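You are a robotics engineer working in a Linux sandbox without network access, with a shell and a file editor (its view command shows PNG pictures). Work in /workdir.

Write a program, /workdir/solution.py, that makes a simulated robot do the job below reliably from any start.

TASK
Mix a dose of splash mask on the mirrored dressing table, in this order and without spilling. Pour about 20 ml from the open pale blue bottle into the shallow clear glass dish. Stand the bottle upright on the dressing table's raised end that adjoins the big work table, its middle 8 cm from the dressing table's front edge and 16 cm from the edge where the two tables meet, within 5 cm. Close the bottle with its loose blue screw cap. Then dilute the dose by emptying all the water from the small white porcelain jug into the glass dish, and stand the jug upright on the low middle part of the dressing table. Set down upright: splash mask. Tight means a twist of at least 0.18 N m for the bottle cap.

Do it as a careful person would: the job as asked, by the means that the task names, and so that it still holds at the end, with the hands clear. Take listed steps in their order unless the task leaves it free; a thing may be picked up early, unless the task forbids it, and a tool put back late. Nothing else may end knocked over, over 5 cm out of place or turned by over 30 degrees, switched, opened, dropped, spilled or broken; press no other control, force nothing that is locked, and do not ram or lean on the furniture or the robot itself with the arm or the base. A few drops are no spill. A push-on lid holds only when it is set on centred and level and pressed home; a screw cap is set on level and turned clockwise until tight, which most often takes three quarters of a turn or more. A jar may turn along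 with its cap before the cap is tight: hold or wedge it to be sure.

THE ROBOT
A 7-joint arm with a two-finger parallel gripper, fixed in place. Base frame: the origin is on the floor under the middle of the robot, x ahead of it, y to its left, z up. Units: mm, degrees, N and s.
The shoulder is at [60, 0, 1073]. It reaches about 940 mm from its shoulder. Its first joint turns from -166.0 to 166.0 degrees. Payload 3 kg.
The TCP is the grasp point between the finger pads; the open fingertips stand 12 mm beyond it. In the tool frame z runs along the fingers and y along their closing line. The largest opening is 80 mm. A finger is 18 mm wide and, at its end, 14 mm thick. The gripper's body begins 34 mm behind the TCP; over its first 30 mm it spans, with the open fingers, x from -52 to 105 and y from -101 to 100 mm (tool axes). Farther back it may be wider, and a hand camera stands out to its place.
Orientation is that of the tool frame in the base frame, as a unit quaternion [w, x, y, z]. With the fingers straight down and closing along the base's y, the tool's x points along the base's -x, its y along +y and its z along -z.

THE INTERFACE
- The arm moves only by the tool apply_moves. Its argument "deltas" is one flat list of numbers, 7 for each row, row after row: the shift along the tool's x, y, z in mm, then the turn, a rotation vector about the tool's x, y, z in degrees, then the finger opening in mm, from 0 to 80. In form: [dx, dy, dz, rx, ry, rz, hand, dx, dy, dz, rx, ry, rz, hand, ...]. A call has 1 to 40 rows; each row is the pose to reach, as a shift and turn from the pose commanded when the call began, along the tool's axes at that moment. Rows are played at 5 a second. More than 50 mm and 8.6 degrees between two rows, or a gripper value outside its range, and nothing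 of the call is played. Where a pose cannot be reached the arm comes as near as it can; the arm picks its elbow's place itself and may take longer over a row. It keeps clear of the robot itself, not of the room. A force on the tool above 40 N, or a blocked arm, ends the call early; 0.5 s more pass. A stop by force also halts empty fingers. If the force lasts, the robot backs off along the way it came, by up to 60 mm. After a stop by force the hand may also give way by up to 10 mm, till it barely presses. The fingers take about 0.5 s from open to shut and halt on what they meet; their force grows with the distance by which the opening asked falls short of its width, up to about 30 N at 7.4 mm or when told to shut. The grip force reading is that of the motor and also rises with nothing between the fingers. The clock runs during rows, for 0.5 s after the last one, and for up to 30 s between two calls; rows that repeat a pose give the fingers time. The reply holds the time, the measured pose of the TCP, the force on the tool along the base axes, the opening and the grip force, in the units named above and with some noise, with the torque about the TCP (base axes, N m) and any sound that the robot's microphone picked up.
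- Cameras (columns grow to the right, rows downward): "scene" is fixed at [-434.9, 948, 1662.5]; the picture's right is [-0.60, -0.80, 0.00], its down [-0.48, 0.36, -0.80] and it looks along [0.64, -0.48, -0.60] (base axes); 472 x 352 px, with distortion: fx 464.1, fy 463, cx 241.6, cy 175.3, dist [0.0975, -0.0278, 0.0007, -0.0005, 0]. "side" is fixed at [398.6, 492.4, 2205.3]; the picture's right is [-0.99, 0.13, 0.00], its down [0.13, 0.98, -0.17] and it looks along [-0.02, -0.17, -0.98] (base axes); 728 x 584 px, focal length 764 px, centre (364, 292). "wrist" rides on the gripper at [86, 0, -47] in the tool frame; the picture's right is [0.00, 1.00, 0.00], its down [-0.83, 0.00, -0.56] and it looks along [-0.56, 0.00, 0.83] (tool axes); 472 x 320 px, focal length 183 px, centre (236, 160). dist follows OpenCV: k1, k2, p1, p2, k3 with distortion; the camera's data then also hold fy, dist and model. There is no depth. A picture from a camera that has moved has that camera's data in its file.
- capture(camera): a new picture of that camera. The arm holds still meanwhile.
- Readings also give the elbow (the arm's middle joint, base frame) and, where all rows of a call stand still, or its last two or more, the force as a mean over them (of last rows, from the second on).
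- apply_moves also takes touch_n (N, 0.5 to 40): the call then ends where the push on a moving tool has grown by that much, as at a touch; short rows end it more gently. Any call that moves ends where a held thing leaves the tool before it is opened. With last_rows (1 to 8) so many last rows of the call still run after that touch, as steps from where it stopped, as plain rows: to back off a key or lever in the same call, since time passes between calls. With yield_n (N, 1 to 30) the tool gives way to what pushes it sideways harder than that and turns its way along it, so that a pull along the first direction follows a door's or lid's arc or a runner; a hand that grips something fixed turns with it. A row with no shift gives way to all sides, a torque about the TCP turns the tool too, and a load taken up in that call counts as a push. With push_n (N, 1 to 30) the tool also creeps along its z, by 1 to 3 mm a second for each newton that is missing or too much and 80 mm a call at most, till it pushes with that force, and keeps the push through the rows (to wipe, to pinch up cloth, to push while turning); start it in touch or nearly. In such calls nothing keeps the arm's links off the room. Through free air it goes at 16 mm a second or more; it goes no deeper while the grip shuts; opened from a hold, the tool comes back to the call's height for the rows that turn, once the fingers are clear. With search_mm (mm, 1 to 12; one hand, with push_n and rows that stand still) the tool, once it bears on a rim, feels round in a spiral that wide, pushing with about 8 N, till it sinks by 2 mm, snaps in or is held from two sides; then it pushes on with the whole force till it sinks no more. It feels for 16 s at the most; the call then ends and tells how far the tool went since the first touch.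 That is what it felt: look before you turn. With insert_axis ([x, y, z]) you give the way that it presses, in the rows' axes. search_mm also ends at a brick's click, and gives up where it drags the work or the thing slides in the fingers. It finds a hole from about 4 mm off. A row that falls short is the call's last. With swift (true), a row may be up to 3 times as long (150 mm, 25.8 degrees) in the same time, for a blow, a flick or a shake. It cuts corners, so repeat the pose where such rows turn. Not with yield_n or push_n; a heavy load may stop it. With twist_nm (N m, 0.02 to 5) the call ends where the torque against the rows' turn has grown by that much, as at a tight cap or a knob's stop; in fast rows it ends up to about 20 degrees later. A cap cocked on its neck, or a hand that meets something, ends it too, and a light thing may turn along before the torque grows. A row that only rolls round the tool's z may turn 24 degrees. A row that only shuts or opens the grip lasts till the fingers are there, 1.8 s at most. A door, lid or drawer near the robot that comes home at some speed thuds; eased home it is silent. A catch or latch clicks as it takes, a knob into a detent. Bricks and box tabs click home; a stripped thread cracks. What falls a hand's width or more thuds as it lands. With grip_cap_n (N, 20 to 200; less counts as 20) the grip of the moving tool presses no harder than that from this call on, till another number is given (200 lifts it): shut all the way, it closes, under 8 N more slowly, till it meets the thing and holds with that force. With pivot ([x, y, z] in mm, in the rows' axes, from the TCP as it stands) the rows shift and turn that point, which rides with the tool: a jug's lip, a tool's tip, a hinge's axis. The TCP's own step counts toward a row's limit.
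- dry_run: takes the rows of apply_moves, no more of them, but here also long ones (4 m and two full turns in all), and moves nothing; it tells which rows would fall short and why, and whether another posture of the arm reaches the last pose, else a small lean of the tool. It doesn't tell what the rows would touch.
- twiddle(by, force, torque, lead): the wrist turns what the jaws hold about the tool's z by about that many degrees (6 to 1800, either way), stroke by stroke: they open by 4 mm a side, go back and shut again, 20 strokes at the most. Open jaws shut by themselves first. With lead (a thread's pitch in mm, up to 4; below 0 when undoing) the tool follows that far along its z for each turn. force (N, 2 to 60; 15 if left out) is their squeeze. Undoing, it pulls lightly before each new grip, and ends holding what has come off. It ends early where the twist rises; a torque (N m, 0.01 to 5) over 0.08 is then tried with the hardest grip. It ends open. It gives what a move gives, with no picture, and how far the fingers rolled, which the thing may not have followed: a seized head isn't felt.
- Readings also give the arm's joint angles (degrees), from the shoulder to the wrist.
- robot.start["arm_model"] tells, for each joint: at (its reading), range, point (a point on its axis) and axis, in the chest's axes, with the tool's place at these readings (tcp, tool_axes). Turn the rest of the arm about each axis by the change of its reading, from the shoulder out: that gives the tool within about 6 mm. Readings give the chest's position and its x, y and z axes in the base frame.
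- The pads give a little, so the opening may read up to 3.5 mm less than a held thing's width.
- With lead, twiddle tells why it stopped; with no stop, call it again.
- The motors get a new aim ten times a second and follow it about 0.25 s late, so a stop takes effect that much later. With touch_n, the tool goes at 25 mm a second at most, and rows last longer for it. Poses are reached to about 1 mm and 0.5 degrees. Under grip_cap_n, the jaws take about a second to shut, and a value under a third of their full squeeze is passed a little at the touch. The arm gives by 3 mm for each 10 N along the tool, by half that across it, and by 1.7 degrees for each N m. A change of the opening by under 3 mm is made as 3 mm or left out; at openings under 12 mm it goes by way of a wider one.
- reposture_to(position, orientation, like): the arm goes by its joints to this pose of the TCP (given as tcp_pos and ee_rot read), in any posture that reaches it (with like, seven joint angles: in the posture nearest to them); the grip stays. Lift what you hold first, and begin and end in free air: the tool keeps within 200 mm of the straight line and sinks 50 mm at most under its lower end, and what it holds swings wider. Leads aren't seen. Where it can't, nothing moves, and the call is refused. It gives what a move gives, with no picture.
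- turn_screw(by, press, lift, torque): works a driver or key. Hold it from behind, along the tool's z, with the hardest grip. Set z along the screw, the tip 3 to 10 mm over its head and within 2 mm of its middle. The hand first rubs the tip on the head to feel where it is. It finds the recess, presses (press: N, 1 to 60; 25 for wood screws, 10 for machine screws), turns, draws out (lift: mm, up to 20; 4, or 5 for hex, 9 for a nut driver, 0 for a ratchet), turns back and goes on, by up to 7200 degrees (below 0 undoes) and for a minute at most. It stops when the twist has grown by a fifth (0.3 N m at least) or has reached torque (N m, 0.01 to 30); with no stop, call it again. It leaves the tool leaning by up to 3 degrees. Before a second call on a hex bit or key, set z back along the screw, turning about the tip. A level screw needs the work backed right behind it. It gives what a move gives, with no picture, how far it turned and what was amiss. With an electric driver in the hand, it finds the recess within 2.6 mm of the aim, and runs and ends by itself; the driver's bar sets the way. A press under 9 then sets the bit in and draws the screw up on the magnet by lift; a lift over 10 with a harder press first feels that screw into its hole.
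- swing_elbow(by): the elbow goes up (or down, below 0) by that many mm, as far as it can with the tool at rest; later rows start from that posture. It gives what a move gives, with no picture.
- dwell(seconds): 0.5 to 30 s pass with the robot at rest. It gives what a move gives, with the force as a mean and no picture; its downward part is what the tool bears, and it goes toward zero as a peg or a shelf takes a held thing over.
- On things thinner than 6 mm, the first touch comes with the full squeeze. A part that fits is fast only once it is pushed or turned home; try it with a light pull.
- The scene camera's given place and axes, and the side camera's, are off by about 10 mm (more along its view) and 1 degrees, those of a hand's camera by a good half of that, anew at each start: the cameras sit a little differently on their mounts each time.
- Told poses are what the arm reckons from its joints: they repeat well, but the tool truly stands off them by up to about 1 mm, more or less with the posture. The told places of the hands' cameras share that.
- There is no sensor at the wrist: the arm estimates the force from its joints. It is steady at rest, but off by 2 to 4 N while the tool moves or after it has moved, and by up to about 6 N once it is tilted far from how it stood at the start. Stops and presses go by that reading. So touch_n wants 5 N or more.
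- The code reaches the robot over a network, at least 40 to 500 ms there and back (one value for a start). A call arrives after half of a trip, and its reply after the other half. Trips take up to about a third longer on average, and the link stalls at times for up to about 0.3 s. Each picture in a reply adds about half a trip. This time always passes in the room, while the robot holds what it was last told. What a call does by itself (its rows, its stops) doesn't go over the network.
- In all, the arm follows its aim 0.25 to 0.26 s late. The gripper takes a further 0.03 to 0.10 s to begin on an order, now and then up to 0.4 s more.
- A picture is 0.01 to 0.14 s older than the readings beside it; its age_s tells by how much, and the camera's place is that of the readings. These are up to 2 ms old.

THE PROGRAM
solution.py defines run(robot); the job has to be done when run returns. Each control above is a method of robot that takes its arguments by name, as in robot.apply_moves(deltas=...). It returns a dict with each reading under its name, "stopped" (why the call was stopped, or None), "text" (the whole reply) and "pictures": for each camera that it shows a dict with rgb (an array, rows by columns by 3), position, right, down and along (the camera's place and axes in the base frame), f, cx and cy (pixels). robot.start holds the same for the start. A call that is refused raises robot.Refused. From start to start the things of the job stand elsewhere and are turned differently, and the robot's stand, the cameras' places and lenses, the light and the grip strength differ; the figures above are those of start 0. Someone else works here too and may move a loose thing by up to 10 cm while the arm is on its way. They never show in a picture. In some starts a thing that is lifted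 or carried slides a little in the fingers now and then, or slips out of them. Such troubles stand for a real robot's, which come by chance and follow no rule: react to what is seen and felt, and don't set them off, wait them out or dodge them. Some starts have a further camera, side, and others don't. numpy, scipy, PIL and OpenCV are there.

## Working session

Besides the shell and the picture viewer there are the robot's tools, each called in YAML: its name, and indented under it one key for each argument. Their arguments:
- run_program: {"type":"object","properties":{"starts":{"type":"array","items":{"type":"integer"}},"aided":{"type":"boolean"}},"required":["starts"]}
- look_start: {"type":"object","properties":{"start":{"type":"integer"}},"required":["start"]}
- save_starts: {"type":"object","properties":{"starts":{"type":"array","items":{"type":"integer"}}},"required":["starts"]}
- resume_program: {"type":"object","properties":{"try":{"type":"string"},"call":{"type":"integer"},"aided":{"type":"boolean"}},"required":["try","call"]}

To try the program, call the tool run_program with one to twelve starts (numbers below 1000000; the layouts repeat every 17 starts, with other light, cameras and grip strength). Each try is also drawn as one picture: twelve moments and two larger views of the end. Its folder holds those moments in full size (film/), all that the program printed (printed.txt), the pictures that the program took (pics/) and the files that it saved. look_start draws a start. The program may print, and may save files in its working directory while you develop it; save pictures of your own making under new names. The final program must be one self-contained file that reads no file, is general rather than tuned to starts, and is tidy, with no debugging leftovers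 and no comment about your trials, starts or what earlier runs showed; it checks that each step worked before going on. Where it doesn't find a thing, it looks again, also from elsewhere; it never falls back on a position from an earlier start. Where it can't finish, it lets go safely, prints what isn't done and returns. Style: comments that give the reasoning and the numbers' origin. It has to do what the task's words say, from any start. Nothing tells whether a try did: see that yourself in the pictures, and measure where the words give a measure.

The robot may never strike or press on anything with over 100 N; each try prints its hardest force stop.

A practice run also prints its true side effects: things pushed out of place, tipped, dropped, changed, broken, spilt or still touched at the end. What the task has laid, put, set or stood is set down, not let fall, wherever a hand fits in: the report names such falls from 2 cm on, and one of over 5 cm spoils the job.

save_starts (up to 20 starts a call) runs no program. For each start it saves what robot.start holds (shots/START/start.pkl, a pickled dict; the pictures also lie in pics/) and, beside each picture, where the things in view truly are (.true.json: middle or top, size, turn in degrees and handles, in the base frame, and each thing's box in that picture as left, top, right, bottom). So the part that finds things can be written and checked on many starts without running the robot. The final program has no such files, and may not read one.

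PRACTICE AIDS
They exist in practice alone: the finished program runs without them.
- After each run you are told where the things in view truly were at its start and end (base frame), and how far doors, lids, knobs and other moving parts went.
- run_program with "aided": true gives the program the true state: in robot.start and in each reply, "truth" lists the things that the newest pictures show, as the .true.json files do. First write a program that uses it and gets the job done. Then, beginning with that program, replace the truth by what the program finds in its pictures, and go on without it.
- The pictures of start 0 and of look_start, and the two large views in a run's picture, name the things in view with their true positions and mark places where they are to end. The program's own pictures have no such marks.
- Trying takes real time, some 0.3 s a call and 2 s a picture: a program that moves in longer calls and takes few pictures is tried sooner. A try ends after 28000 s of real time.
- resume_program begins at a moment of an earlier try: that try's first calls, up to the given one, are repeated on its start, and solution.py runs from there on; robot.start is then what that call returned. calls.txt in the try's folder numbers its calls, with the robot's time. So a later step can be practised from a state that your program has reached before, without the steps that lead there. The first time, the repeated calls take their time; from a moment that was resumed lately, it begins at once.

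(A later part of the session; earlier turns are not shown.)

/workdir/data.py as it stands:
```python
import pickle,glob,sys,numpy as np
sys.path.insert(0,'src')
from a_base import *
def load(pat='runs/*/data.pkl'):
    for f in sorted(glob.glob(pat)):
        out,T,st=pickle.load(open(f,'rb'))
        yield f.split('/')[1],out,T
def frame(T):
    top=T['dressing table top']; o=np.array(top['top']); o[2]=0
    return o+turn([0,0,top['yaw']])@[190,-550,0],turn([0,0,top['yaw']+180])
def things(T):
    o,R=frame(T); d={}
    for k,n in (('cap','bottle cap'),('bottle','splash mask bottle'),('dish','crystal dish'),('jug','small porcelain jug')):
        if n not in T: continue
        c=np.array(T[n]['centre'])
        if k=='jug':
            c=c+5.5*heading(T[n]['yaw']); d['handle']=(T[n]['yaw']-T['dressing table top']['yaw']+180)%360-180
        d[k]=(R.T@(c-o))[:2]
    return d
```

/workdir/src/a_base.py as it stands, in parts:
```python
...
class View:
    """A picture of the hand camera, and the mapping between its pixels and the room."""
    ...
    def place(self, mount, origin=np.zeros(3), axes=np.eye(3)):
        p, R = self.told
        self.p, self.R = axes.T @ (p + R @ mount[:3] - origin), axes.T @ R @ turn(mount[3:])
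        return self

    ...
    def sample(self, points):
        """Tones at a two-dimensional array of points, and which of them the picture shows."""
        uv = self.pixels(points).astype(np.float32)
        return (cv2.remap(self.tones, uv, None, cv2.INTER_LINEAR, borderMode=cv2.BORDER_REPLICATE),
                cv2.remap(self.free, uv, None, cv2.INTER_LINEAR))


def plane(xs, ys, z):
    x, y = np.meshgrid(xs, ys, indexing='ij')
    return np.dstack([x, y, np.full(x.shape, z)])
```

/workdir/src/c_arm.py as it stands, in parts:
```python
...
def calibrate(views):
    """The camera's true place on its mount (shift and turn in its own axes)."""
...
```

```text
truly, at the start (base frame, mm): splash mask bottle middle [651.0, 202.0, 867.0], turned 12.0 degrees; crystal dish middle [537.0, 96.0, 770.0], turned -79.0 degrees; dressing table book end top [550.0, 300.0, 800.0], turned 180.0 degrees; small porcelain jug middle [524.0, -241.0, 795.0], turned -6.0 degrees; dressing table top top [660.0, -130.0, 754.0], turned 180.0 degrees; bamboo stirrer middle [491.0, 510.0, 803.0], turned 3.0 degrees
truly, at the end (base frame, mm): splash mask bottle middle [651.0, 202.0, 867.0], turned 12.0 degrees; crystal dish middle [537.0, 96.0, 770.0], turned -79.0 degrees; dressing table book end top [550.0, 300.0, 800.0], turned 180.0 degrees; small porcelain jug middle [524.0, -241.0, 795.0], turned -6.0 degrees; dressing table top top [660.0, -130.0, 754.0], turned 180.0 degrees; torn-off sachet strip middle [607.0, -164.0, 754.0], its own corners [[654.0, -144.0, 754.0], [549.0, -162.0, 754.0], [547.0, -185.0, 754.0], [670.0, -163.0, 754.0]], 100% lying open; wooden incense holder middle [712.0, -297.0, 763.0], turned -177.0 degrees; used backing paper middle [594.0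, -49.0, 763.0], its own corners [[531.0, -7.0, 764.0], [545.0, -5.0, 764.0], [583.0, -101.0, 765.0], [568.0, -103.0, 761.0]], 58% lying open; torn mask sachet middle [570.0, -45.0, 758.0], its own corners [[640.0, -110.0, 757.0], [644.0, 15.0, 757.0], [503.0, 19.0, 760.0], [497.0, -105.0, 759.0]], 100% lying open; lower mask half middle [761.0, -179.0, 755.0], its own corners [[725.0, -121.0, 755.0], [714.0, -228.0, 755.0], [789.0, -289.0, 755.0], [812.0, -77.0, 755.0]], 100% lying open; dressing table wide drawer middle [619.0, -127.0, 662.0], slid to 0.0 (shut 0.0, open 257.0); flower stopper middle [741.0, -34.0, 851.0], turned -128.0 degrees; perfume bottle middle [744.0, -33.0, 795.0], turned -128.0 degrees; floss case lid middle [708.0, 17.0, 783.0], turned to -0.0 degrees (shut 0.0, open 115.0); jar lid middle [649.0, 60.0, 774.0], turned -90.0 degrees; gold beaded ring middle [740.0, 62.0, 837.0], turned 180.0 degrees
truly, parts that move: dressing table top right drawer slides from 0 (shut) to 273 (open) mm: 0 at the start, 0 to 0 on the way, 0 at the end; dressing table wide drawer slides from 0 (shut) to 257 (open) mm: 0 at the start, 0 to 0 on the way, 0 at the end; floss case lid turns from 0 (shut) to 115 (open) degrees: -0 at the start, -0 to -0 on the way, -0 at the end; jewelry box top drawer slides from 0 (shut) to 95 (open) mm: 0 at the start, 0 to 0 on the way, 0 at the end; book cover turns from 0 (shut) to 175 (open) degrees: -0 at the start, -0 to -0 on the way, -0 at the end; dressing table top left drawer slides from 0 (shut) to 273 (open) mm: 0 at the start, 0 to 0 on the way, 0 at the end
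end (1 is at the shoulder); short by 0.0 mm and 70.0 degrees; another posture of the arm reaches the last pose)', 'truth': [{'name': 'splash mask bottle', 'centre': [651.0, 202.0, 867.0], 'size': [44.0, 44.0, 134.0], 'yaw': 12.0, 'tilt': 0, 'foot_top_z': [800.0, 934.0]}, {'name': 'crystal dish', 'centre': [537.0, 96.0, 770.0], 'size': [88.0, 86.0, 31.0], 'yaw': -79.0, 'tilt': 0, 'foot_top_z': [754.0, 785.0]}, {'name': 'dressing table book end', 'top': [550.0, 300.0, 800.0], 'size': [140.0, 220.0], 'yaw': 180.0}, {'name': 'small porcelain jug', 'centre': [524.0, -241.0, 795.0], 'size': [71.0, 60.0, 82.0], 'yaw': -6.0, 'tilt': 0, 'foot_top_z': [754.0, 836.0]}, {'name': 'dressing table top', 'top': [660.0, -130.0, 754.0], 'size': [320.0, 560.0], 'yaw': 180.0}, {'name': 'jar lid', 'centre': [666.0, 268.0, 829.0], 'size': [36.0, 36.0, 12.0], 'yaw': -90.0, 'tilt': 0, 'foot_top_z': [822.0, 835.0]}, {'name': 'book cover', 'centre': [788.0, 289.0, 886.0], 'handles': [[854.0, 289.0, 886.0]], 'moves': 'turns', 'axis': [-0.01, -1.0, 0.0], 'pivot': [720.0, 290.0, 886.0], 'now': -0.0, 'shut_open': [0.0, 175.0]}, {'name': 'black hardback book', 'centre': [786.0, 289.0, 878.0], 'size': [139.0, 200.0, 13.0], 'yaw': 180.0, 'tilt': 0, 'foot_top_z': [872.0, 885.0]}, {'name': 'small glass jar', 'centre': [666.0, 268.0, 816.0], 'size': [36.0, 36.0, 32.0], 'yaw': -90.0, 'tilt': 0, 'foot_top_z': [800.0, 832.0]}, {'name': 'gold bead bracelet', 'centre': [759.0, 123.0, 839.0], 'size': [58.0, 61.0, 7.0], 'yaw': -140.0, 'tilt': 0, 'foot_top_z': [835.0, 842.0]}, {'name': 'purple stone', 'centre': [792.0, 67.0, 888.0], 'size': [84.0, 57.0, 39.0], 'yaw': -156.0, 'tilt': 0, 'foot_top_z': [868.0, 907.0]}, {'name': 'green hardback book', 'centre': [786.0, 303.0, 852.0], 'size': [152.0, 222.0, 40.0], 'yaw':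 -180.0, 'tilt': 0, 'foot_top_z': [832.0, 872.0]}, {'name': 'gold beaded ring', 'centre': [740.0, 62.0, 837.0], 'size': [22.0, 23.0, 4.0], 'yaw': 180.0, 'tilt': 0, 'foot_top_z': [835.0, 839.0]}, {'name': 'jewelry box top drawer', 'centre': [784.0, 100.0, 837.0], 'handles': [[711.0, 100.0, 846.0]], 'moves': 'slides', 'axis': [-1.0, 0.0, 0.0], 'now': 0.0, 'shut_open': [0.0, 95.0]}, {'name': 'pearl bracelet', 'centre': [759.0, 123.0, 805.0], 'size': [61.0, 64.0, 10.0], 'yaw': -160.0, 'tilt': 0, 'foot_top_z': [799.0, 810.0]}, {'name': 'beige paperback book', 'centre': [787.0, 304.0, 825.0], 'size': [151.0, 226.0, 14.0], 'yaw': 179.0, 'tilt': 0, 'foot_top_z': [818.0, 832.0]}], 'pictures': {}}

start 15: the program ran to its end; ended at 65 s after 61 calls; force stops 0; side effects: none; picture: runs/018_start15/film.png
truly, at the start (base frame, mm): splash mask bottle middle [322.0, 577.0, 867.0], turned -105.0 degrees; crystal dish middle [379.0, 407.0, 770.0], turned 141.0 degrees; dressing table book end top [212.0, 566.0, 800.0], turned -135.0 degrees; small porcelain jug middle [605.0, 167.0, 795.0], turned -135.0 degrees; dressing table top top [594.0, 339.0, 754.0], turned -135.0 degrees; flower stopper middle [583.0, 465.0, 851.0], turned -83.0 degrees; gold beaded ring middle [515.0, 532.0, 837.0], turned -135.0 degrees; purple stone middle [548.0, 572.0, 888.0], turned -111.0 degrees; jar lid middle [451.0, 466.0, 774.0], turned -45.0 degrees; used backing paper middle [490.0, 351.0, 763.0], its own corners [[416.0, 335.0, 764.0], [425.0, 347.0, 764.0], [519.0, 306.0, 765.0], [509.0, 294.0, 761.0]], 58% lying open; torn mask sachet middle [470.0, 336.0, 758.0], its own corners [[565.0, 340.0, 757.0], [480.0, 431.0, 757.0], [377.0, 334.0, 760.0], [461.0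, 242.0, 759.0]], 100% lying open; floss case lid middle [524.0, 477.0, 783.0], turned to -0.0 degrees (shut 0.0, open 115.0); gold bead bracelet middle [485.0, 588.0, 839.0], turned -95.0 degrees; black jar middle [451.0, 466.0, 766.0], turned -45.0 degrees; silver beaded ring middle [515.0, 532.0, 801.0], turned -135.0 degrees; jewelry box top drawer middle [519.0, 590.0, 837.0], slid to 0.0 (shut 0.0, open 95.0)
truly, at the end (base frame, mm): splash mask bottle middle [322.0, 577.0, 867.0], turned -105.0 degrees; crystal dish middle [379.0, 407.0, 770.0], turned 141.0 degrees; dressing table book end top [212.0, 566.0, 800.0], turned -135.0 degrees; small porcelain jug middle [605.0, 167.0, 795.0], turned -135.0 degrees; dressing table top top [594.0, 339.0, 754.0], turned -135.0 degrees; torn-off sachet strip middle [580.0, 278.0, 754.0], its own corners [[599.0, 326.0, 754.0], [538.0, 239.0, 754.0], [553.0, 221.0, 754.0], [624.0, 323.0, 754.0]], 100% lying open; wooden incense holder middle [748.0, 258.0, 763.0], turned -132.0 degrees; used backing paper middle [490.0, 351.0, 763.0], its own corners [[416.0, 335.0, 764.0], [425.0, 347.0, 764.0], [519.0, 306.0, 765.0], [509.0, 294.0, 761.0]], 58% lying open; torn mask sachet middle [470.0, 336.0, 758.0], its own corners [[565.0, 340.0, 757.0], [480.0, 431.0, 757.0], [377.0, 334.0, 760.0], [461.0, 242.0, 759.0]], 100% lying open; lower mask half middle [700.0, 377.0, 755.0], its own corners [[633.0, 393.0, 755.0], [701.0, 309.0, 755.0], [797.0, 319.0, 755.0], [663.0, 484.0, 755.0]], 100% lying open; dressing table wide drawer middle [563.0, 313.0, 662.0], slid to 0.0 (shut 0.0, open 257.0); flower stopper middle [583.0, 465.0, 851.0], turned -83.0 degrees; perfume bottle middle [585.0, 468.0, 795.0], turned -83.0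 degrees; floss case lid middle [524.0, 477.0, 783.0], turned to -0.0 degrees (shut 0.0, open 115.0); dental floss case middle [524.0, 477.0, 767.0], turned -67.0 degrees; jar lid middle [451.0, 466.0, 774.0], turned -45.0 degrees
truly, parts that move: floss case lid turns from 0 (shut) to 115 (open) degrees: -0 at the start, -0 to -0 on the way, -0 at the end; jewelry box top drawer slides from 0 (shut) to 95 (open) mm: 0 at the start, 0 to 0 on the way, 0 at the end; dressing table top right drawer slides from 0 (shut) to 273 (open) mm: 0 at the start, 0 to 0 on the way, 0 at the end; dressing table wide drawer slides from 0 (shut) to 257 (open) mm: 0 at the start, 0 to 0 on the way, 0 at the end; book cover turns from 0 (shut) to 175 (open) degrees: -0 at the start, -0 to -0 on the way, -0 at the end; dressing table top left drawer slides from 0 (shut) to 273 (open) mm: 0 at the start, 0 to 0 on the way, 0 at the end
he shoulder); short by 0.0 mm and 71.0 degrees; another posture of the arm reaches the last pose)', 'truth': [{'name': 'splash mask bottle', 'centre': [322.0, 577.0, 867.0], 'size': [44.0, 44.0, 134.0], 'yaw': -105.0, 'tilt': 0, 'foot_top_z': [800.0, 934.0]}, {'name': 'crystal dish', 'centre': [379.0, 407.0, 770.0], 'size': [88.0, 86.0, 31.0], 'yaw': 141.0, 'tilt': 0, 'foot_top_z': [754.0, 785.0]}, {'name': 'dressing table book end', 'top': [212.0, 566.0, 800.0], 'size': [140.0, 220.0], 'yaw': -135.0}, {'name': 'small porcelain jug', 'centre': [605.0, 167.0, 795.0], 'size': [71.0, 60.0, 82.0], 'yaw': -135.0, 'tilt': 0, 'foot_top_z': [754.0, 836.0]}, {'name': 'dressing table top', 'top': [594.0, 339.0, 754.0], 'size': [320.0, 560.0], 'yaw': -135.0}, {'name': 'jar lid', 'centre': [316.0, 625.0, 829.0], 'size': [36.0, 36.0, 12.0], 'yaw': -45.0, 'tilt': 0,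 'foot_top_z': [822.0, 835.0]}, {'name': 'book cover', 'centre': [388.0, 726.0, 886.0], 'handles': [[435.0, 773.0, 886.0]], 'moves': 'turns', 'axis': [0.7, -0.71, 0.0], 'pivot': [339.0, 679.0, 886.0], 'now': -0.0, 'shut_open': [0.0, 175.0]}, {'name': 'small glass jar', 'centre': [316.0, 625.0, 816.0], 'size': [36.0, 36.0, 32.0], 'yaw': -45.0, 'tilt': 0, 'foot_top_z': [800.0, 832.0]}, {'name': 'black hardback book', 'centre': [387.0, 725.0, 878.0], 'size': [139.0, 200.0, 13.0], 'yaw': -135.0, 'tilt': 0, 'foot_top_z': [872.0, 885.0]}, {'name': 'green hardback book', 'centre': [377.0, 735.0, 852.0], 'size': [152.0, 222.0, 40.0], 'yaw': -135.0, 'tilt': 0, 'foot_top_z': [832.0, 872.0]}, {'name': 'gold bead bracelet', 'centre': [485.0, 588.0, 839.0], 'size': [58.0, 61.0, 7.0], 'yaw': -95.0, 'tilt': 0, 'foot_top_z': [835.0, 842.0]}, {'name': 'bottle cap', 'centre': [170.0, 594.0, 815.0], 'size': [25.0, 25.0, 30.0], 'yaw': -135.0, 'tilt': 0, 'foot_top_z': [800.0, 830.0]}, {'name': 'beige paperback book', 'centre': [376.0, 736.0, 825.0], 'size': [151.0, 226.0, 14.0], 'yaw': -136.0, 'tilt': 0, 'foot_top_z': [818.0, 832.0]}, {'name': 'purple stone', 'centre': [548.0, 572.0, 888.0], 'size': [84.0, 57.0, 39.0], 'yaw': -111.0, 'tilt': 0, 'foot_top_z': [868.0, 907.0]}, {'name': 'jewelry box top drawer', 'centre': [519.0, 590.0, 837.0], 'handles': [[467.0, 538.0, 846.0]], 'moves': 'slides', 'axis': [-0.71, -0.71, 0.0], 'now': 0.0, 'shut_open': [0.0, 95.0]}, {'name': 'white paperback book', 'centre': [371.0, 734.0, 809.0], 'size': [151.0, 226.0, 18.0], 'yaw': -134.0, 'tilt': 0, 'foot_top_z': [800.0, 818.0]}], 'pictures': {}}

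start 16: the program ran to its end; ended at 83 s after 61 calls; force stops 0; side effects: none; picture: runs/018_start16/film.png
truly, at the start (base frame, mm): splash mask bottle middle [281.0, 706.0, 867.0], turned 153.0 degrees; crystal dish middle [358.0, 468.0, 770.0], turned 107.0 degrees; dressing table book end top [247.0, 601.0, 800.0], turned -135.0 degrees; small porcelain jug middle [640.0, 202.0, 795.0], turned -135.0 degrees; dressing table top top [629.0, 375.0, 754.0], turned -135.0 degrees; bottle cap middle [205.0, 629.0, 815.0], turned -135.0 degrees; bamboo stirrer middle [57.0, 707.0, 803.0], turned 48.0 degrees; mask brush middle [10.0, 739.0, 804.0], turned 41.0 degrees
truly, at the end (base frame, mm): splash mask bottle middle [281.0, 706.0, 867.0], turned 153.0 degrees; crystal dish middle [358.0, 468.0, 770.0], turned 107.0 degrees; dressing table book end top [247.0, 601.0, 800.0], turned -135.0 degrees; small porcelain jug middle [640.0, 202.0, 795.0], turned -135.0 degrees; dressing table top top [629.0, 375.0, 754.0], turned -135.0 degrees; torn-off sachet strip middle [616.0, 313.0, 754.0], its own corners [[634.0, 361.0, 754.0], [573.0, 274.0, 754.0], [588.0, 256.0, 754.0], [660.0, 358.0, 754.0]], 100% lying open; wooden incense holder middle [784.0, 294.0, 763.0], turned -132.0 degrees; used backing paper middle [525.0, 386.0, 763.0], its own corners [[451.0, 370.0, 764.0], [460.0, 382.0, 764.0], [554.0, 341.0, 765.0], [545.0, 329.0, 761.0]], 58% lying open; torn mask sachet middle [506.0, 371.0, 758.0], its own corners [[601.0, 375.0, 757.0], [515.0, 466.0, 757.0], [413.0, 369.0, 760.0], [497.0, 278.0, 759.0]], 100% lying open; lower mask half middle [735.0, 412.0, 755.0], its own corners [[669.0, 428.0, 755.0], [737.0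, 344.0, 755.0], [833.0, 354.0, 755.0], [699.0, 520.0, 755.0]], 100% lying open; dressing table wide drawer middle [598.0, 348.0, 662.0], slid to 0.0 (shut 0.0, open 257.0); flower stopper middle [619.0, 500.0, 851.0], turned -83.0 degrees; perfume bottle middle [620.0, 503.0, 795.0], turned -83.0 degrees; floss case lid middle [559.0, 513.0, 783.0], turned to -0.0 degrees (shut 0.0, open 115.0); dental floss case middle [559.0, 513.0, 767.0], turned -67.0 degrees; jar lid middle [487.0, 502.0, 774.0], turned -45.0 degrees
truly, parts that move: dressing table top right drawer slides from 0 (shut) to 273 (open) mm: 0 at the start, 0 to 0 on the way, 0 at the end; dressing table wide drawer slides from 0 (shut) to 257 (open) mm: 0 at the start, 0 to 0 on the way, 0 at the end; floss case lid turns from 0 (shut) to 115 (open) degrees: -0 at the start, -0 to -0 on the way, -0 at the end; jewelry box top drawer slides from 0 (shut) to 95 (open) mm: 0 at the start, 0 to 0 on the way, 0 at the end; book cover turns from 0 (shut) to 175 (open) degrees: -0 at the start, -0 to -0 on the way, -0 at the end; dressing table top left drawer slides from 0 (shut) to 273 (open) mm: 0 at the start, 0 to 0 on the way, 0 at the end
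 the last pose)', 'truth': [{'name': 'splash mask bottle', 'centre': [281.0, 706.0, 867.0], 'size': [44.0, 44.0, 134.0], 'yaw': 153.0, 'tilt': 0, 'foot_top_z': [800.0, 934.0]}, {'name': 'crystal dish', 'centre': [358.0, 468.0, 770.0], 'size': [88.0, 86.0, 31.0], 'yaw': 107.0, 'tilt': 0, 'foot_top_z': [754.0, 785.0]}, {'name': 'dressing table book end', 'top': [247.0, 601.0, 800.0], 'size': [140.0, 220.0], 'yaw': -135.0}, {'name': 'small porcelain jug', 'centre': [640.0, 202.0, 795.0], 'size': [71.0, 60.0, 82.0], 'yaw': -135.0, 'tilt': 0, 'foot_top_z': [754.0, 836.0]}, {'name': 'dressing table top', 'top': [629.0, 375.0, 754.0], 'size': [320.0, 560.0], 'yaw': -135.0}, {'name': 'book cover', 'centre': [423.0, 762.0, 886.0], 'handles': [[470.0, 808.0, 886.0]], 'moves': 'turns', 'axis': [0.7, -0.71, 0.0], 'pivot': [375.0, 714.0, 886.0], 'now': -0.0, 'shut_open': [0.0, 175.0]}, {'name': 'black hardback book', 'centre': [422.0, 761.0, 878.0], 'size': [139.0, 200.0, 13.0], 'yaw': -135.0, 'tilt': 0, 'foot_top_z': [872.0, 885.0]}, {'name': 'jar lid', 'centre': [352.0, 660.0, 829.0], 'size': [36.0, 36.0, 12.0], 'yaw': -45.0, 'tilt': 0, 'foot_top_z': [822.0, 835.0]}, {'name': 'green hardback book', 'centre': [412.0, 770.0, 852.0], 'size': [152.0, 222.0, 40.0], 'yaw': -135.0, 'tilt': 0, 'foot_top_z': [832.0, 872.0]}, {'name': 'small glass jar', 'centre': [352.0, 660.0, 816.0], 'size': [36.0, 36.0, 32.0], 'yaw': -45.0, 'tilt': 0, 'foot_top_z': [800.0, 832.0]}, {'name': 'bottle cap', 'centre': [205.0, 629.0, 815.0], 'size': [25.0, 25.0, 30.0], 'yaw': -135.0, 'tilt': 0, 'foot_top_z': [800.0, 830.0]}, {'name': 'jar lid', 'centre': [159.0, 781.0, 839.0], 'size': [68.0, 68.0, 14.0], 'yaw': -45.0, 'tilt': 0, 'foot_top_z': [832.0, 846.0]}, {'name': 'beige paperback book', 'centre': [412.0,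 771.0, 825.0], 'size': [151.0, 226.0, 14.0], 'yaw': -136.0, 'tilt': 0, 'foot_top_z': [818.0, 832.0]}, {'name': 'white paperback book', 'centre': [406.0, 769.0, 809.0], 'size': [151.0, 226.0, 18.0], 'yaw': -134.0, 'tilt': 0, 'foot_top_z': [800.0, 818.0]}, {'name': 'clay mask jar', 'centre': [159.0, 781.0, 821.0], 'size': [68.0, 68.0, 43.0], 'yaw': -45.0, 'tilt': 0, 'foot_top_z': [800.0, 843.0]}, {'name': 'gold bead bracelet', 'centre': [520.0, 624.0, 839.0], 'size': [58.0, 61.0, 7.0], 'yaw': -95.0, 'tilt': 0, 'foot_top_z': [835.0, 842.0]}], 'pictures': {}}
SHORT [-8.6  1.3  1.3] [19.5, 12.9, -0.6, 110.0, -0.1, 56.6, -158.9]
SHORT [-7.4  0.6  1.2] [21.9, 21.2, -3.1, 114.2, 1.3, 44.2, -159.8]

start 21: the program ran to its end; ended at 80 s after 61 calls; force stops 0; side effects: none; picture: runs/018_start21/film.png
truly, at the start (base frame, mm): splash mask bottle middle [735.0, 230.0, 867.0], turned -150.0 degrees; crystal dish middle [632.0, 94.0, 770.0], turned -158.0 degrees; dressing table book end top [650.0, 300.0, 800.0], turned 180.0 degrees; small porcelain jug middle [629.0, -320.0, 795.0], turned -108.0 degrees; dressing table top top [760.0, -130.0, 754.0], turned 180.0 degrees; torn mask sachet middle [670.0, -45.0, 758.0], its own corners [[740.0, -110.0, 757.0], [744.0, 15.0, 757.0], [603.0, 19.0, 760.0], [597.0, -105.0, 759.0]], 100% lying open; used backing paper middle [694.0, -49.0, 763.0], its own corners [[631.0, -7.0, 764.0], [645.0, -5.0, 764.0], [683.0, -101.0, 765.0], [668.0, -103.0, 761.0]], 58% lying open; jar lid middle [749.0, 60.0, 774.0], turned -90.0 degrees; black jar middle [749.0, 60.0, 766.0], turned -90.0 degrees; bottle cap middle [640.0, 350.0, 815.0], turned 180.0 degrees; jar lid middle [766.0, 268.0, 829.0], turned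 -90.0 degrees; gold beaded ring middle [840.0, 62.0, 837.0], turned 180.0 degrees; flower stopper middle [841.0, -34.0, 851.0], turned -128.0 degrees; small glass jar middle [766.0, 268.0, 816.0], turned -90.0 degrees; floss case lid middle [808.0, 17.0, 783.0], turned to -0.0 degrees (shut 0.0, open 115.0)
truly, at the end (base frame, mm): splash mask bottle middle [735.0, 230.0, 867.0], turned -150.0 degrees; crystal dish middle [632.0, 94.0, 770.0], turned -158.0 degrees; dressing table book end top [650.0, 300.0, 800.0], turned 180.0 degrees; small porcelain jug middle [629.0, -320.0, 795.0], turned -108.0 degrees; dressing table top top [760.0, -130.0, 754.0], turned 180.0 degrees; torn-off sachet strip middle [707.0, -164.0, 754.0], its own corners [[754.0, -144.0, 754.0], [649.0, -162.0, 754.0], [647.0, -185.0, 754.0], [770.0, -163.0, 754.0]], 100% lying open; wooden incense holder middle [812.0, -297.0, 763.0], turned -177.0 degrees; torn mask sachet middle [670.0, -45.0, 758.0], its own corners [[740.0, -110.0, 757.0], [744.0, 15.0, 757.0], [603.0, 19.0, 760.0], [597.0, -105.0, 759.0]], 100% lying open; used backing paper middle [694.0, -49.0, 763.0], its own corners [[631.0, -7.0, 764.0], [645.0, -5.0, 764.0], [683.0, -101.0, 765.0], [668.0, -103.0, 761.0]], 58% lying open; dressing table top right drawer middle [707.0, -547.0, 689.0], slid to 0.0 (shut 0.0, open 273.0); dressing table wide drawer middle [719.0, -127.0, 662.0], slid to 0.0 (shut 0.0, open 257.0); lower mask half middle [861.0, -179.0, 755.0], its own corners [[825.0, -121.0, 755.0], [814.0, -228.0, 755.0], [889.0, -289.0, 755.0], [912.0, -77.0, 755.0]], 100% lying open; small picture frame middle [783.0, -623.0, 856.0], turned -121.0 degrees; certificate frame middle [899.0, -547.0, 903.0],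 turned -96.0 degrees; flower stopper middle [841.0, -34.0, 851.0], turned -128.0 degrees; perfume bottle middle [844.0, -33.0, 795.0], turned -128.0 degrees
truly, parts that move: floss case lid turns from 0 (shut) to 115 (open) degrees: -0 at the start, -0 to -0 on the way, -0 at the end; dressing table top right drawer slides from 0 (shut) to 273 (open) mm: 0 at the start, 0 to 0 on the way, 0 at the end; dressing table wide drawer slides from 0 (shut) to 257 (open) mm: 0 at the start, 0 to 0 on the way, 0 at the end; jewelry box top drawer slides from 0 (shut) to 95 (open) mm: 0 at the start, 0 to 0 on the way, 0 at the end; book cover turns from 0 (shut) to 175 (open) degrees: -0 at the start, -0 to -0 on the way, -0 at the end; dressing table top left drawer slides from 0 (shut) to 273 (open) mm: 0 at the start, 0 to 0 on the way, 0 at the end
': 0, 'foot_top_z': [754.0, 785.0]}, {'name': 'dressing table book end', 'top': [650.0, 300.0, 800.0], 'size': [140.0, 220.0], 'yaw': 180.0}, {'name': 'small porcelain jug', 'centre': [629.0, -320.0, 795.0], 'size': [71.0, 60.0, 82.0], 'yaw': -108.0, 'tilt': 0, 'foot_top_z': [754.0, 836.0]}, {'name': 'dressing table top', 'top': [760.0, -130.0, 754.0], 'size': [320.0, 560.0], 'yaw': 180.0}, {'name': 'jar lid', 'centre': [766.0, 268.0, 829.0], 'size': [36.0, 36.0, 12.0], 'yaw': -90.0, 'tilt': 0, 'foot_top_z': [822.0, 835.0]}, {'name': 'small glass jar', 'centre': [766.0, 268.0, 816.0], 'size': [36.0, 36.0, 32.0], 'yaw': -90.0, 'tilt': 0, 'foot_top_z': [800.0, 832.0]}, {'name': 'book cover', 'centre': [888.0, 289.0, 886.0], 'handles': [[954.0, 289.0, 886.0]], 'moves': 'turns', 'axis': [-0.01, -1.0, 0.0], 'pivot': [820.0, 290.0, 886.0], 'now': -0.0, 'shut_open': [0.0, 175.0]}, {'name': 'black hardback book', 'centre': [886.0, 289.0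, 878.0], 'size': [139.0, 200.0, 13.0], 'yaw': 180.0, 'tilt': 0, 'foot_top_z': [872.0, 885.0]}, {'name': 'bottle cap', 'centre': [640.0, 350.0, 815.0], 'size': [25.0, 25.0, 30.0], 'yaw': 180.0, 'tilt': 0, 'foot_top_z': [800.0, 830.0]}, {'name': 'green hardback book', 'centre': [886.0, 303.0, 852.0], 'size': [152.0, 222.0, 40.0], 'yaw': -180.0, 'tilt': 0, 'foot_top_z': [832.0, 872.0]}, {'name': 'gold bead bracelet', 'centre': [859.0, 123.0, 839.0], 'size': [58.0, 61.0, 7.0], 'yaw': -140.0, 'tilt': 0, 'foot_top_z': [835.0, 842.0]}, {'name': 'beige paperback book', 'centre': [887.0, 304.0, 825.0], 'size': [151.0, 226.0, 14.0], 'yaw': 179.0, 'tilt': 0, 'foot_top_z': [818.0, 832.0]}, {'name': 'purple stone', 'centre': [892.0, 67.0, 888.0], 'size': [84.0, 57.0, 39.0], 'yaw': -156.0, 'tilt': 0, 'foot_top_z': [868.0, 907.0]}, {'name': 'gold beaded ring', 'centre': [840.0, 62.0, 837.0], 'size': [22.0, 23.0, 4.0], 'yaw': 180.0, 'tilt': 0, 'foot_top_z': [835.0, 839.0]}, {'name': 'pearl bracelet', 'centre': [859.0, 123.0, 805.0], 'size': [61.0, 64.0, 10.0], 'yaw': -160.0, 'tilt': 0, 'foot_top_z': [799.0, 810.0]}], 'pictures': {}}
SHORT [-26.8   0.2   3.7] [18.4, 25.0, 1.5, 92.8, -2.8, 58.3, 68.6]
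SHORT [-32.4   5.   -3.4] [12.1, 2.2, -1.7, 126.3, -1.3, 47.2, 58.6]
SHORT [-25.4   4.   -2.6] [11.8, 11.8, -1.7, 128.6, -1.1, 35.4, 58.5]
SHORT [-32.2   4.3  -2.7] [-9.6, 2.3, 20.1, 126.2, -2.4, 47.5, -120.7]
SHORT [-49.7   4.9  -3.2] [-30.8, 12.1, -1.1, 112.9, 3.1, 51.5, -166.4]
SHORT [-41.6   4.1  -2.3] [-30.8, 21.5, -0.5, 115.3, 3.4, 39.4, -166.6]

start 25: the program ran to its end; ended at 66 s after 61 calls; force stops 0; side effects: none; picture: runs/018_start25/film.png
truly, at the start (base frame, mm): splash mask bottle middle [685.0, 230.0, 867.0], turned -150.0 degrees; crystal dish middle [605.0, 72.0, 770.0], turned -92.0 degrees; dressing table book end top [600.0, 300.0, 800.0], turned 180.0 degrees; small porcelain jug middle [684.0, -393.0, 795.0], turned 39.0 degrees; dressing table top top [710.0, -130.0, 754.0], turned 180.0 degrees; bottle cap middle [590.0, 350.0, 815.0], turned 180.0 degrees; jar lid middle [716.0, 268.0, 829.0], turned -90.0 degrees; small glass jar middle [716.0, 268.0, 816.0], turned -90.0 degrees; bamboo stirrer middle [541.0, 510.0, 803.0], turned 3.0 degrees
truly, at the end (base frame, mm): splash mask bottle middle [685.0, 230.0, 867.0], turned -150.0 degrees; crystal dish middle [605.0, 72.0, 770.0], turned -92.0 degrees; dressing table book end top [600.0, 300.0, 800.0], turned 180.0 degrees; small porcelain jug middle [684.0, -393.0, 795.0], turned 39.0 degrees; dressing table top top [710.0, -130.0, 754.0], turned 180.0 degrees; wooden incense holder middle [762.0, -297.0, 763.0], turned -177.0 degrees; certificate frame middle [849.0, -547.0, 903.0], turned -96.0 degrees; small picture frame middle [733.0, -623.0, 856.0], turned -121.0 degrees; dressing table top right drawer middle [657.0, -547.0, 689.0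], slid to 0.0 (shut 0.0, open 273.0); torn-off sachet strip middle [657.0, -164.0, 754.0], its own corners [[704.0, -144.0, 754.0], [599.0, -162.0, 754.0], [597.0, -185.0, 754.0], [720.0, -163.0, 754.0]], 100% lying open; lower mask half middle [811.0, -179.0, 755.0], its own corners [[775.0, -121.0, 755.0], [764.0, -228.0, 755.0], [839.0, -289.0, 755.0], [862.0, -77.0, 755.0]], 100% lying open; dressing table wide drawer middle [669.0, -127.0, 662.0], slid to 0.0 (shut 0.0, open 257.0); used backing paper middle [644.0, -49.0, 763.0], its own corners [[581.0, -7.0, 764.0], [595.0, -5.0, 764.0], [633.0, -101.0, 765.0], [618.0, -103.0, 761.0]], 58% lying open; flower stopper middle [791.0, -34.0, 851.0], turned -128.0 degrees; torn mask sachet middle [620.0, -45.0, 758.0], its own corners [[690.0, -110.0, 757.0], [694.0, 15.0, 757.0], [553.0, 19.0, 760.0], [547.0, -105.0, 759.0]], 100% lying open; perfume bottle middle [794.0, -33.0, 795.0], turned -128.0 degrees
truly, parts that move: dressing table top right drawer slides from 0 (shut) to 273 (open) mm: 0 at the start, 0 to 0 on the way, 0 at the end; dressing table wide drawer slides from 0 (shut) to 257 (open) mm: 0 at the start, 0 to 0 on the way, 0 at the end; floss case lid turns from 0 (shut) to 115 (open) degrees: -0 at the start, -0 to -0 on the way, -0 at the end; jewelry box top drawer slides from 0 (shut) to 95 (open) mm: 0 at the start, 0 to 0 on the way, 0 at the end; book cover turns from 0 (shut) to 175 (open) degrees: -0 at the start, -0 to -0 on the way, -0 at the end; dressing table top left drawer slides from 0 (shut) to 273 (open) mm: 0 at the start, 0 to 0 on the way, 0 at the end
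 is at the shoulder); short by 0.0 mm and 75.0 degrees; another posture of the arm reaches the last pose)', 'truth': [{'name': 'splash mask bottle', 'centre': [685.0, 230.0, 867.0], 'size': [44.0, 44.0, 134.0], 'yaw': -150.0, 'tilt': 0, 'foot_top_z': [800.0, 934.0]}, {'name': 'crystal dish', 'centre': [605.0, 72.0, 770.0], 'size': [88.0, 86.0, 31.0], 'yaw': -92.0, 'tilt': 0, 'foot_top_z': [754.0, 785.0]}, {'name': 'dressing table book end', 'top': [600.0, 300.0, 800.0], 'size': [140.0, 220.0], 'yaw': 180.0}, {'name': 'small porcelain jug', 'centre': [684.0, -393.0, 795.0], 'size': [71.0, 60.0, 82.0], 'yaw': 39.0, 'tilt': 0, 'foot_top_z': [754.0, 836.0]}, {'name': 'dressing table top', 'top': [710.0, -130.0, 754.0], 'size': [320.0, 560.0], 'yaw': 180.0}, {'name': 'jar lid', 'centre': [716.0, 268.0, 829.0], 'size': [36.0, 36.0, 12.0], 'yaw': -90.0, 'tilt': 0, 'foot_top_z': [822.0, 835.0]}, {'name': 'small glass jar', 'centre': [716.0, 268.0, 816.0], 'size': [36.0, 36.0, 32.0], 'yaw': -90.0, 'tilt': 0, 'foot_top_z': [800.0, 832.0]}, {'name': 'book cover', 'centre': [838.0, 289.0, 886.0], 'handles': [[904.0, 289.0, 886.0]], 'moves': 'turns', 'axis': [-0.01, -1.0, 0.0], 'pivot': [770.0, 290.0, 886.0], 'now': -0.0, 'shut_open': [0.0, 175.0]}, {'name': 'black hardback book', 'centre': [836.0, 289.0, 878.0], 'size': [139.0, 200.0, 13.0], 'yaw': 180.0, 'tilt': 0, 'foot_top_z': [872.0, 885.0]}, {'name': 'green hardback book', 'centre': [836.0, 303.0, 852.0], 'size': [152.0, 222.0, 40.0], 'yaw': -180.0, 'tilt': 0, 'foot_top_z': [832.0, 872.0]}, {'name': 'gold bead bracelet', 'centre': [809.0, 123.0, 839.0], 'size': [58.0, 61.0, 7.0], 'yaw': -140.0, 'tilt': 0, 'foot_top_z': [835.0, 842.0]}, {'name': 'bottle cap', 'centre': [590.0, 350.0, 815.0], 'size': [25.0, 25.0, 30.0], 'yaw': 180.0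, 'tilt': 0, 'foot_top_z': [800.0, 830.0]}, {'name': 'beige paperback book', 'centre': [837.0, 304.0, 825.0], 'size': [151.0, 226.0, 14.0], 'yaw': 179.0, 'tilt': 0, 'foot_top_z': [818.0, 832.0]}, {'name': 'purple stone', 'centre': [842.0, 67.0, 888.0], 'size': [84.0, 57.0, 39.0], 'yaw': -156.0, 'tilt': 0, 'foot_top_z': [868.0, 907.0]}, {'name': 'white paperback book', 'centre': [832.0, 306.0, 809.0], 'size': [151.0, 226.0, 18.0], 'yaw': -179.0, 'tilt': 0, 'foot_top_z': [800.0, 818.0]}, {'name': 'jewelry box top drawer', 'centre': [834.0, 100.0, 837.0], 'handles': [[761.0, 100.0, 846.0]], 'moves': 'slides', 'axis': [-1.0, 0.0, 0.0], 'now': 0.0, 'shut_open': [0.0, 95.0]}], 'pictures': {}}
```

```bash
cd /workdir && for s in 13 21 14; do echo == $s; sed "s/'truth'.*//" runs/018_start$s/printed.txt | cut -c1-900; done; cut -c1-200 runs/018_start13/calls.txt | sed -n 30,46p
```

```text
== 13
SHORT [-59.1  -0.   15.2] [21.3, 63.2, -38.4, 24.9, 27.4, 118.6, -13.9]
SHORT [-41.5  12.9   6.3] [65.2, -14.8, -46.6, 140.5, -10.0, 39.5, -27.5]
SHORT [-37.2  -3.9   9.5] [59.3, 42.8, -39.6, 70.6, 5.7, 96.3, -40.2]
SHORT [-23.5  12.4   0.7] [81.2, -18.2, -39.3, 145.1, -25.8, 40.7, 37.1]
SHORT [-13.7  -3.    2.1] [68.9, 41.7, -36.1, 70.1, 30.2, 102.4, 15.8]
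SHORT [ 4.8  8.6 -7.4] [100.7, 4.1, -31.3, 123.1, -2.2, 48.1, 17.8]
SHORT [-16.1 -19.   -5.9] [76.4, 59.9, -24.8, 31.6, 19.2, 110.0, 2.5]
SHORT [-14.6 -19.8  -5.6] [77.8, 58.2, -25.2, 37.5, 18.9, 106.2, 1.6]
SHORT [ -8.6 -10.2 -14.1] [113.0, 30.6, -44.6, 97.9, 21.0, 55.5, 70.7]
SHORT [  3.1 -11.8 -13.5] [108.2, 40.0, -39.2, 98.6, 27.9, 46.5, 66.7]
SHORT [ -9.1  -9.7 -14.6] [80.4, 23.4, -5.9, 98.5, -2.1, 53.1, -95.2]
SHORT [-24.9 -21.7  -3.7] [69.6, 26.4, -8.8, 92.7, 1.5, 55.4, -110.6]
SHORT [-23.6 -22.3  -3. ] [69.3, 27.3, -8.6, 93.3, 1.4, 53.7, -110.4]
SHORT [-25.2 -21.4  -4.1] [94.3, 31.8, -39.2, 92.2, 20.0, 57.4, 58.8]
{'stopped': None, 'text': 'would fall short: row 2, 3, 4, 5, 6, 7, 8, 9, 10, 11 (row 2: joint 7 at its end (1 is at the shoulder); short by 0.0 mm and 81.0 degrees; another posture of the arm reaches the last pose)', 'would fall short': 'row 2, 3, 4, 5, 6, 7, 8, 9, 10, 11 (row 2: joint 7 at its end (1 is at the shoulder); short by 0.0 mm and 81.0 degrees; another posture of the arm reaches the last pose)', 
{'stopped': None, 'text': 'would fall short: row 2, 3, 4, 5, 6 (row 2: joint 7 at its end (1 is at the shoulder); short by 0.0 mm and 81.0 degrees; another posture of the arm reaches the last pose)', 'would fall short': 'row 2, 3, 4, 5, 6 (row 2: joint 7 at its end (1 is at the shoulder); short by 0.0 mm and 81.0 degrees; another posture of the arm reaches the last pose)', 
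SHORT [-25.2 -21.4  -4. ] [94.3, 31.8, -39.2, 92.2, 20.1, 57.4, 58.8]
SHORT [-41.   -8.2 -15. ] [100.2, 5.6, -46.7, 126.6, 3.2, 43.2, 60.0]
SHORT [-30.7  -8.9 -14.2] [95.9, 19.4, -41.9, 127.0, 19.6, 33.5, 48.8]
SHORT [-40.6  -8.  -14.3] [65.5, 4.0, -11.6, 126.4, -1.9, 43.4, -116.4]
SHORT [-100.7   -5.7  -14. ] [38.5, 15.9, -33.3, 112.9, 15.9, 49.1, -175.1]
SHORT [-89.5  -7.  -12.8] [35.5, 26.9, -28.9, 113.5, 25.0, 39.2, -180.7]
== 21
SHORT [-29.7   8.8  13.9] [-24.7, 60.2, -20.3, 27.1, 12.0, 116.3, -13.8]
SHORT [-25.5  13.2   6.3] [-8.2, -11.1, -16.8, 140.9, 4.5, 39.9, -41.8]
SHORT [-23.4   7.8  11.4] [-1.7, 34.3, -10.0, 74.9, -11.4, 94.5, -32.3]
SHORT [-20.1  12.3   2.8] [3.2, -17.4, -4.6, 148.9, -8.3, 36.8, 21.4]
SHORT [-17.5   8.8   6.5] [4.8, 32.3, -2.1, 77.5, 12.1, 96.0, 22.9]
SHORT [-12.9  12.6  -1. ] [19.9, -1.4, 8.4, 128.4, -3.9, 47.1, 17.2]
SHORT [-23.2   1.8   2. ] [24.8, 58.1, 7.6, 31.3, -6.1, 111.9, 6.5]
SHORT [-23.    1.3   1.6] [24.1, 55.2, 7.8, 38.9, -6.0, 107.3, 6.8]
SHORT [-20.8   3.6  -2.8] [33.2, 20.7, -0.6, 100.3, -2.8, 55.3, 81.7]
SHORT [-14.1   3.1  -2.4] [32.8, 29.1, -0.7, 103.0, -3.0, 44.3, 81.7]
SHORT [-20.8   3.4  -3.3] [3.1, 24.4, 33.8, 99.6, -18.6, 57.6, -88.8]
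SHORT [-26.8  -0.1   4.4] [-5.3, 28.1, 30.1, 92.2, -17.7, 60.2, -103.0]
SHORT [-25.7  -0.2   4.4] [-5.0, 29.1, 29.6, 92.9, -18.4, 58.6, -102.4]
SHORT [-26.9   0.3   3.3] [18.5, 25.0, 1.5, 92.8, -2.8, 58.3, 68.6]
{'stopped': None, 'text': 'would fall short: row 2, 3, 4, 5, 6, 7, 8, 9, 10, 11 (row 2: joint 7 at its end (1 is at the shoulder); short by 0.0 mm and 78.0 degrees; another posture of the arm reaches the last pose)', 'would fall short': 'row 2, 3, 4, 5, 6, 7, 8, 9, 10, 11 (row 2: joint 7 at its end (1 is at the shoulder); short by 0.0 mm and 78.0 degrees; another posture of the arm reaches the last pose)', 
{'stopped': None, 'text': 'would fall short: row 2, 3, 4, 5, 6 (row 2: joint 7 at its end (1 is at the shoulder); short by 0.0 mm and 78.0 degrees; another posture of the arm reaches the last pose)', 'would fall short': 'row 2, 3, 4, 5, 6 (row 2: joint 7 at its end (1 is at the shoulder); short by 0.0 mm and 78.0 degrees; another posture of the arm reaches the last pose)', 
SHORT [-26.8   0.2   3.7] [18.4, 25.0, 1.5, 92.8, -2.8, 58.3, 68.6]
SHORT [-32.4   5.   -3.4] [12.1, 2.2, -1.7, 126.3, -1.3, 47.2, 58.6]
SHORT [-25.4   4.   -2.6] [11.8, 11.8, -1.7, 128.6, -1.1, 35.4, 58.5]
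SHORT [-32.2   4.3  -2.7] [-9.6, 2.3, 20.1, 126.2, -2.4, 47.5, -120.7]
SHORT [-49.7   4.9  -3.2] [-30.8, 12.1, -1.1, 112.9, 3.1, 51.5, -166.4]
SHORT [-41.6   4.1  -2.3] [-30.8, 21.5, -0.5, 115.3, 3.4, 39.4, -166.6]
== 14
{'stopped': None, 'text': 'would fall short: row 2, 3, 4, 5, 6, 7, 8, 9, 10, 11 (row 2: joint 7 at its end (1 is at the shoulder); short by 0.0 mm and 70.0 degrees; another posture of the arm reaches the last pose)', 'would fall short': 'row 2, 3, 4, 5, 6, 7, 8, 9, 10, 11 (row 2: joint 7 at its end (1 is at the shoulder); short by 0.0 mm and 70.0 degrees; another posture of the arm reaches the last pose)', 
{'stopped': None, 'text': 'would fall short: row 2, 3, 4, 5, 6 (row 2: joint 7 at its end (1 is at the shoulder); short by 0.0 mm and 70.0 degrees; another posture of the arm reaches the last pose)', 'would fall short': 'row 2, 3, 4, 5, 6 (row 2: joint 7 at its end (1 is at the shoulder); short by 0.0 mm and 70.0 degrees; another posture of the arm reaches the last pose)', 
30 40.9 s apply_moves
31 41.1 s capture
32 42.6 s apply_moves
33 44.0 s apply_moves
34 44.9 s apply_moves
35 45.8 s apply_moves
36 45.9 s capture
37 47.7 s apply_moves
38 47.8 s capture
39 49.6 s apply_moves
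40 49.7 s capture
41 50.7 s apply_moves
42 50.8 s dry_run
43 51.0 s dry_run
44 51.9 s apply_moves
45 53.5 s apply_moves
46 54.8 s apply_moves
```

```bash
cd /workdir && cat > src/d_find.py <<'EOF'
from a_base import *
def ring_map(views, xs, ys, z, radius):
    step = xs[1] - xs[0]
    n = int(radius / step) + 3
    x, y = np.meshgrid(*[np.arange(-n, n + 1) * step] * 2, indexing='ij')
    ring = np.exp(-0.5 * ((np.hypot(x, y) - radius) / (0.6 * step)) ** 2)
    ring = (ring / ring.sum() * np.exp(2j * np.arctan2(y, x))).astype(np.complex64)
    wide = [np.arange(-n, len(v) + n) * step + v[0] for v in (xs, ys)]
    total, seen = 0, 0
    for view in views:
        tones, shown = view.sample(plane(*wide, z))
        shown = cv2.erode(shown, np.ones((3, 3)))
        gx, gy = np.gradient(tones * np.float32([1, 2, 2]), axis=(0, 1))
        edge = ((gx + 1j * gy) ** 2).sum(2) * shown / ((gx ** 2 + gy ** 2).sum(2) + (0.012 * step) ** 2)
        total = total + cv2.filter2D(edge.real.astype(np.float32), -1, ring.real) + cv2.filter2D(edge.imag.astype(np.float32), -1, ring.imag)
        seen = seen + cv2.filter2D(shown, -1, abs(ring))
    return (total / np.maximum(seen, 2))[n:-n, n:-n]
EOF
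cat > prep.py <<'EOF'
from data import *
from c_arm import *
import time
D={}
for name,out,T in load('runs/018*/data.pkl'):
    V=[View(p) for t,p,_ in out]; t=time.time()
    m=calibrate(V[:11]); print(name,m.round(2),calibrate.sd.round(2),calibrate.n,round(time.time()-t,1)); 
    m2=calibrate(V); print('           ',m2.round(2),calibrate.sd.round(2),calibrate.n)
    D[name]=m
pickle.dump(D,open('mounts.pkl','wb'))
EOF
python prep.py
cat >> data.py <<'EOF'
def sets(pat='runs/018*/data.pkl'):
    M=pickle.load(open('mounts.pkl','rb'))
    for name,out,T in load(pat):
        o,R=frame(T); G={}
        for t,p,_ in out: G.setdefault(t,[]).append(View(p).place(M[name],o,R))
        yield name[4:],G,things(T)
EOF
cat > p4.py <<'EOF'
from data import *
from d_find import *
def peak(m,xs,ys,t):
    d=np.linalg.norm(plane(xs,ys,0)[...,:2]-t,axis=2); a=np.where(d<6,m,-9); i,j=np.unravel_index(a.argmax(),m.shape); b=np.where(d>12,m,-9); k,l=np.unravel_index(b.argmax(),m.shape)
    return f"{a.max():.2f}({xs[i]-t[0]:+.0f},{ys[j]-t[1]:+.0f})/{b.max():.2f}({xs[k]:.0f},{ys[l]:.0f})"
for name,G,T in sets():
    s=name
    for k,z,r,yr in (('cap',830,12.5,(-260,60)),('bottle',934,8.5,(-260,60)),('jug',836,18,(-870,-240)),('dish',757,24,(-870,-240)),('dish',783,42,(-870,-240))):
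        xs=np.arange(0,300,1.5); ys=np.arange(*yr,1.5)
        s+=f" {k} "+peak(ring_map(G['row'],xs,ys,z,r),xs,ys,T[k])
    print(s)
EOF
python p4.py
```

```text
018_start10 [ -8.58  -1.45 -19.13   0.05   0.14  -0.04] [0.7  2.19 2.1  0.09 0.04 0.06] 258 0.6
            [ -0.93  -1.7  -15.43   0.09  -0.17  -0.19] [0.32 0.59 0.83 0.04 0.03 0.04] 569
018_start11 [ 2.78 -3.15 10.77  0.24 -0.08  0.29] [0.63 0.95 0.81 0.04 0.04 0.03] 591 0.7
            [ 2.78 -2.49 10.36  0.26 -0.08  0.3 ] [0.27 0.41 0.39 0.02 0.02 0.02] 1024
018_start12 [-5.33  1.7   1.15 -0.    0.31 -0.34] [0.61 1.14 1.09 0.05 0.05 0.03] 445 0.7
            [-5.18  0.71  1.77 -0.07  0.28 -0.38] [0.16 0.24 0.41 0.02 0.02 0.03] 1062
018_start13 [-2.47 -1.32  3.88  0.15  0.03 -0.39] [0.71 1.07 0.92 0.05 0.04 0.04] 536 0.6
            [-2.41 -2.79  4.39  0.09  0.03 -0.38] [0.26 0.48 0.54 0.02 0.02 0.02] 1087
018_start14 [ 3.87  2.32  1.61  0.32 -0.08 -0.05] [0.45 1.07 1.05 0.05 0.03 0.02] 668 0.9
            [ 4.12  2.77  1.07  0.29 -0.07 -0.1 ] [0.11 0.22 0.36 0.02 0.02 0.02] 1658
018_start15 [-3.54 -3.02  5.76  0.07 -0.56 -0.13] [0.65 1.26 1.24 0.06 0.05 0.04] 329 0.5
            [-3.11 -1.55  7.19  0.15 -0.59 -0.14] [0.2  0.33 0.47 0.02 0.02 0.03] 727
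018_start16 [ 0.65 -5.38 16.69  0.37  0.31 -0.19] [0.71 0.99 1.14 0.05 0.04 0.04] 410 0.6
            [-0.27 -5.63 14.31  0.33  0.37 -0.19] [0.16 0.62 0.58 0.03 0.02 0.03] 748
018_start21 [-5.96  2.18  0.18  0.51  0.42  0.09] [1.42 1.86 1.59 0.07 0.07 0.07] 294 0.7
            [-3.52  0.25  2.36  0.5   0.36  0.02] [0.19 0.55 0.87 0.03 0.02 0.04] 639
018_start25 [ 5.28  2.71  3.67  0.28 -0.66 -0.15] [0.39 0.89 0.78 0.04 0.03 0.02] 815 1.0
            [ 5.52  1.99  3.88  0.23 -0.69 -0.15] [0.12 0.26 0.33 0.02 0.02 0.02] 1510
start10 cap 0.62(+0,-1)/0.27(186,-160) bottle 0.37(+1,-1)/0.38(105,-134) jug 0.61(+0,-5)/0.42(297,-300) dish 0.29(+1,+1)/0.33(184,-364) dish 0.29(+2,-5)/0.22(87,-458)
start11 cap 0.79(-1,+4)/0.46(230,-83) bottle 0.51(-0,+2)/0.34(10,-196) jug 0.72(+1,+3)/0.45(272,-351) dish 0.33(-2,+5)/0.43(182,-642) dish 0.34(+3,+3)/0.25(164,-626)
start12 cap 0.72(-1,+0)/0.50(228,-89) bottle 0.73(-0,-1)/0.40(66,-179) jug 0.75(+1,+2)/0.42(270,-354) dish 0.29(-2,+0)/0.36(182,-358) dish 0.34(+2,-1)/0.22(168,-340)
start13 cap 0.78(+1,-0)/0.49(232,-90) bottle 0.75(-0,+1)/0.34(70,12) jug 0.66(+1,-1)/0.46(272,-356) dish 0.34(-3,-2)/0.42(184,-360) dish 0.34(+3,-2)/0.22(84,-460)
start14 cap 0.75(-1,+0)/0.29(184,-155) bottle 0.60(+0,-0)/0.41(70,-172) jug 0.72(+1,+2)/0.68(291,-296) dish 0.39(-3,+0)/0.37(184,-360) dish 0.35(+2,+0)/0.23(270,-762)
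start15 cap 0.76(-3,+0)/0.37(226,-96) bottle 0.63(-1,-0)/0.39(72,-90) jug 0.68(-2,-2)/0.56(290,-296) dish 0.38(-4,-3)/0.37(182,-358) dish 0.33(-1,-6)/0.23(180,-768)
start16 cap 0.78(+2,-0)/0.33(189,-155) bottle 0.00(-1,+0)/0.36(80,-100) jug 0.69(+4,-1)/0.36(268,-357) dish 0.37(+0,+2)/0.39(186,-363) dish 0.33(+5,-3)/0.23(68,-670)
start21 cap 0.70(+2,-1)/0.33(236,-230) bottle 0.69(+3,-3)/0.42(66,-170) jug 0.68(+3,-3)/0.40(276,-366) dish 0.33(+1,-2)/0.41(51,-747) dish 0.30(+4,-4)/0.23(258,-766)
start25 cap 0.75(+0,+2)/0.28(146,-208) bottle 0.68(+3,+2)/0.38(72,-170) jug 0.73(+3,+1)/0.52(292,-292) dish 0.39(+0,+0)/0.39(186,-360) dish 0.33(+5,+0)/0.23(69,-750)
```

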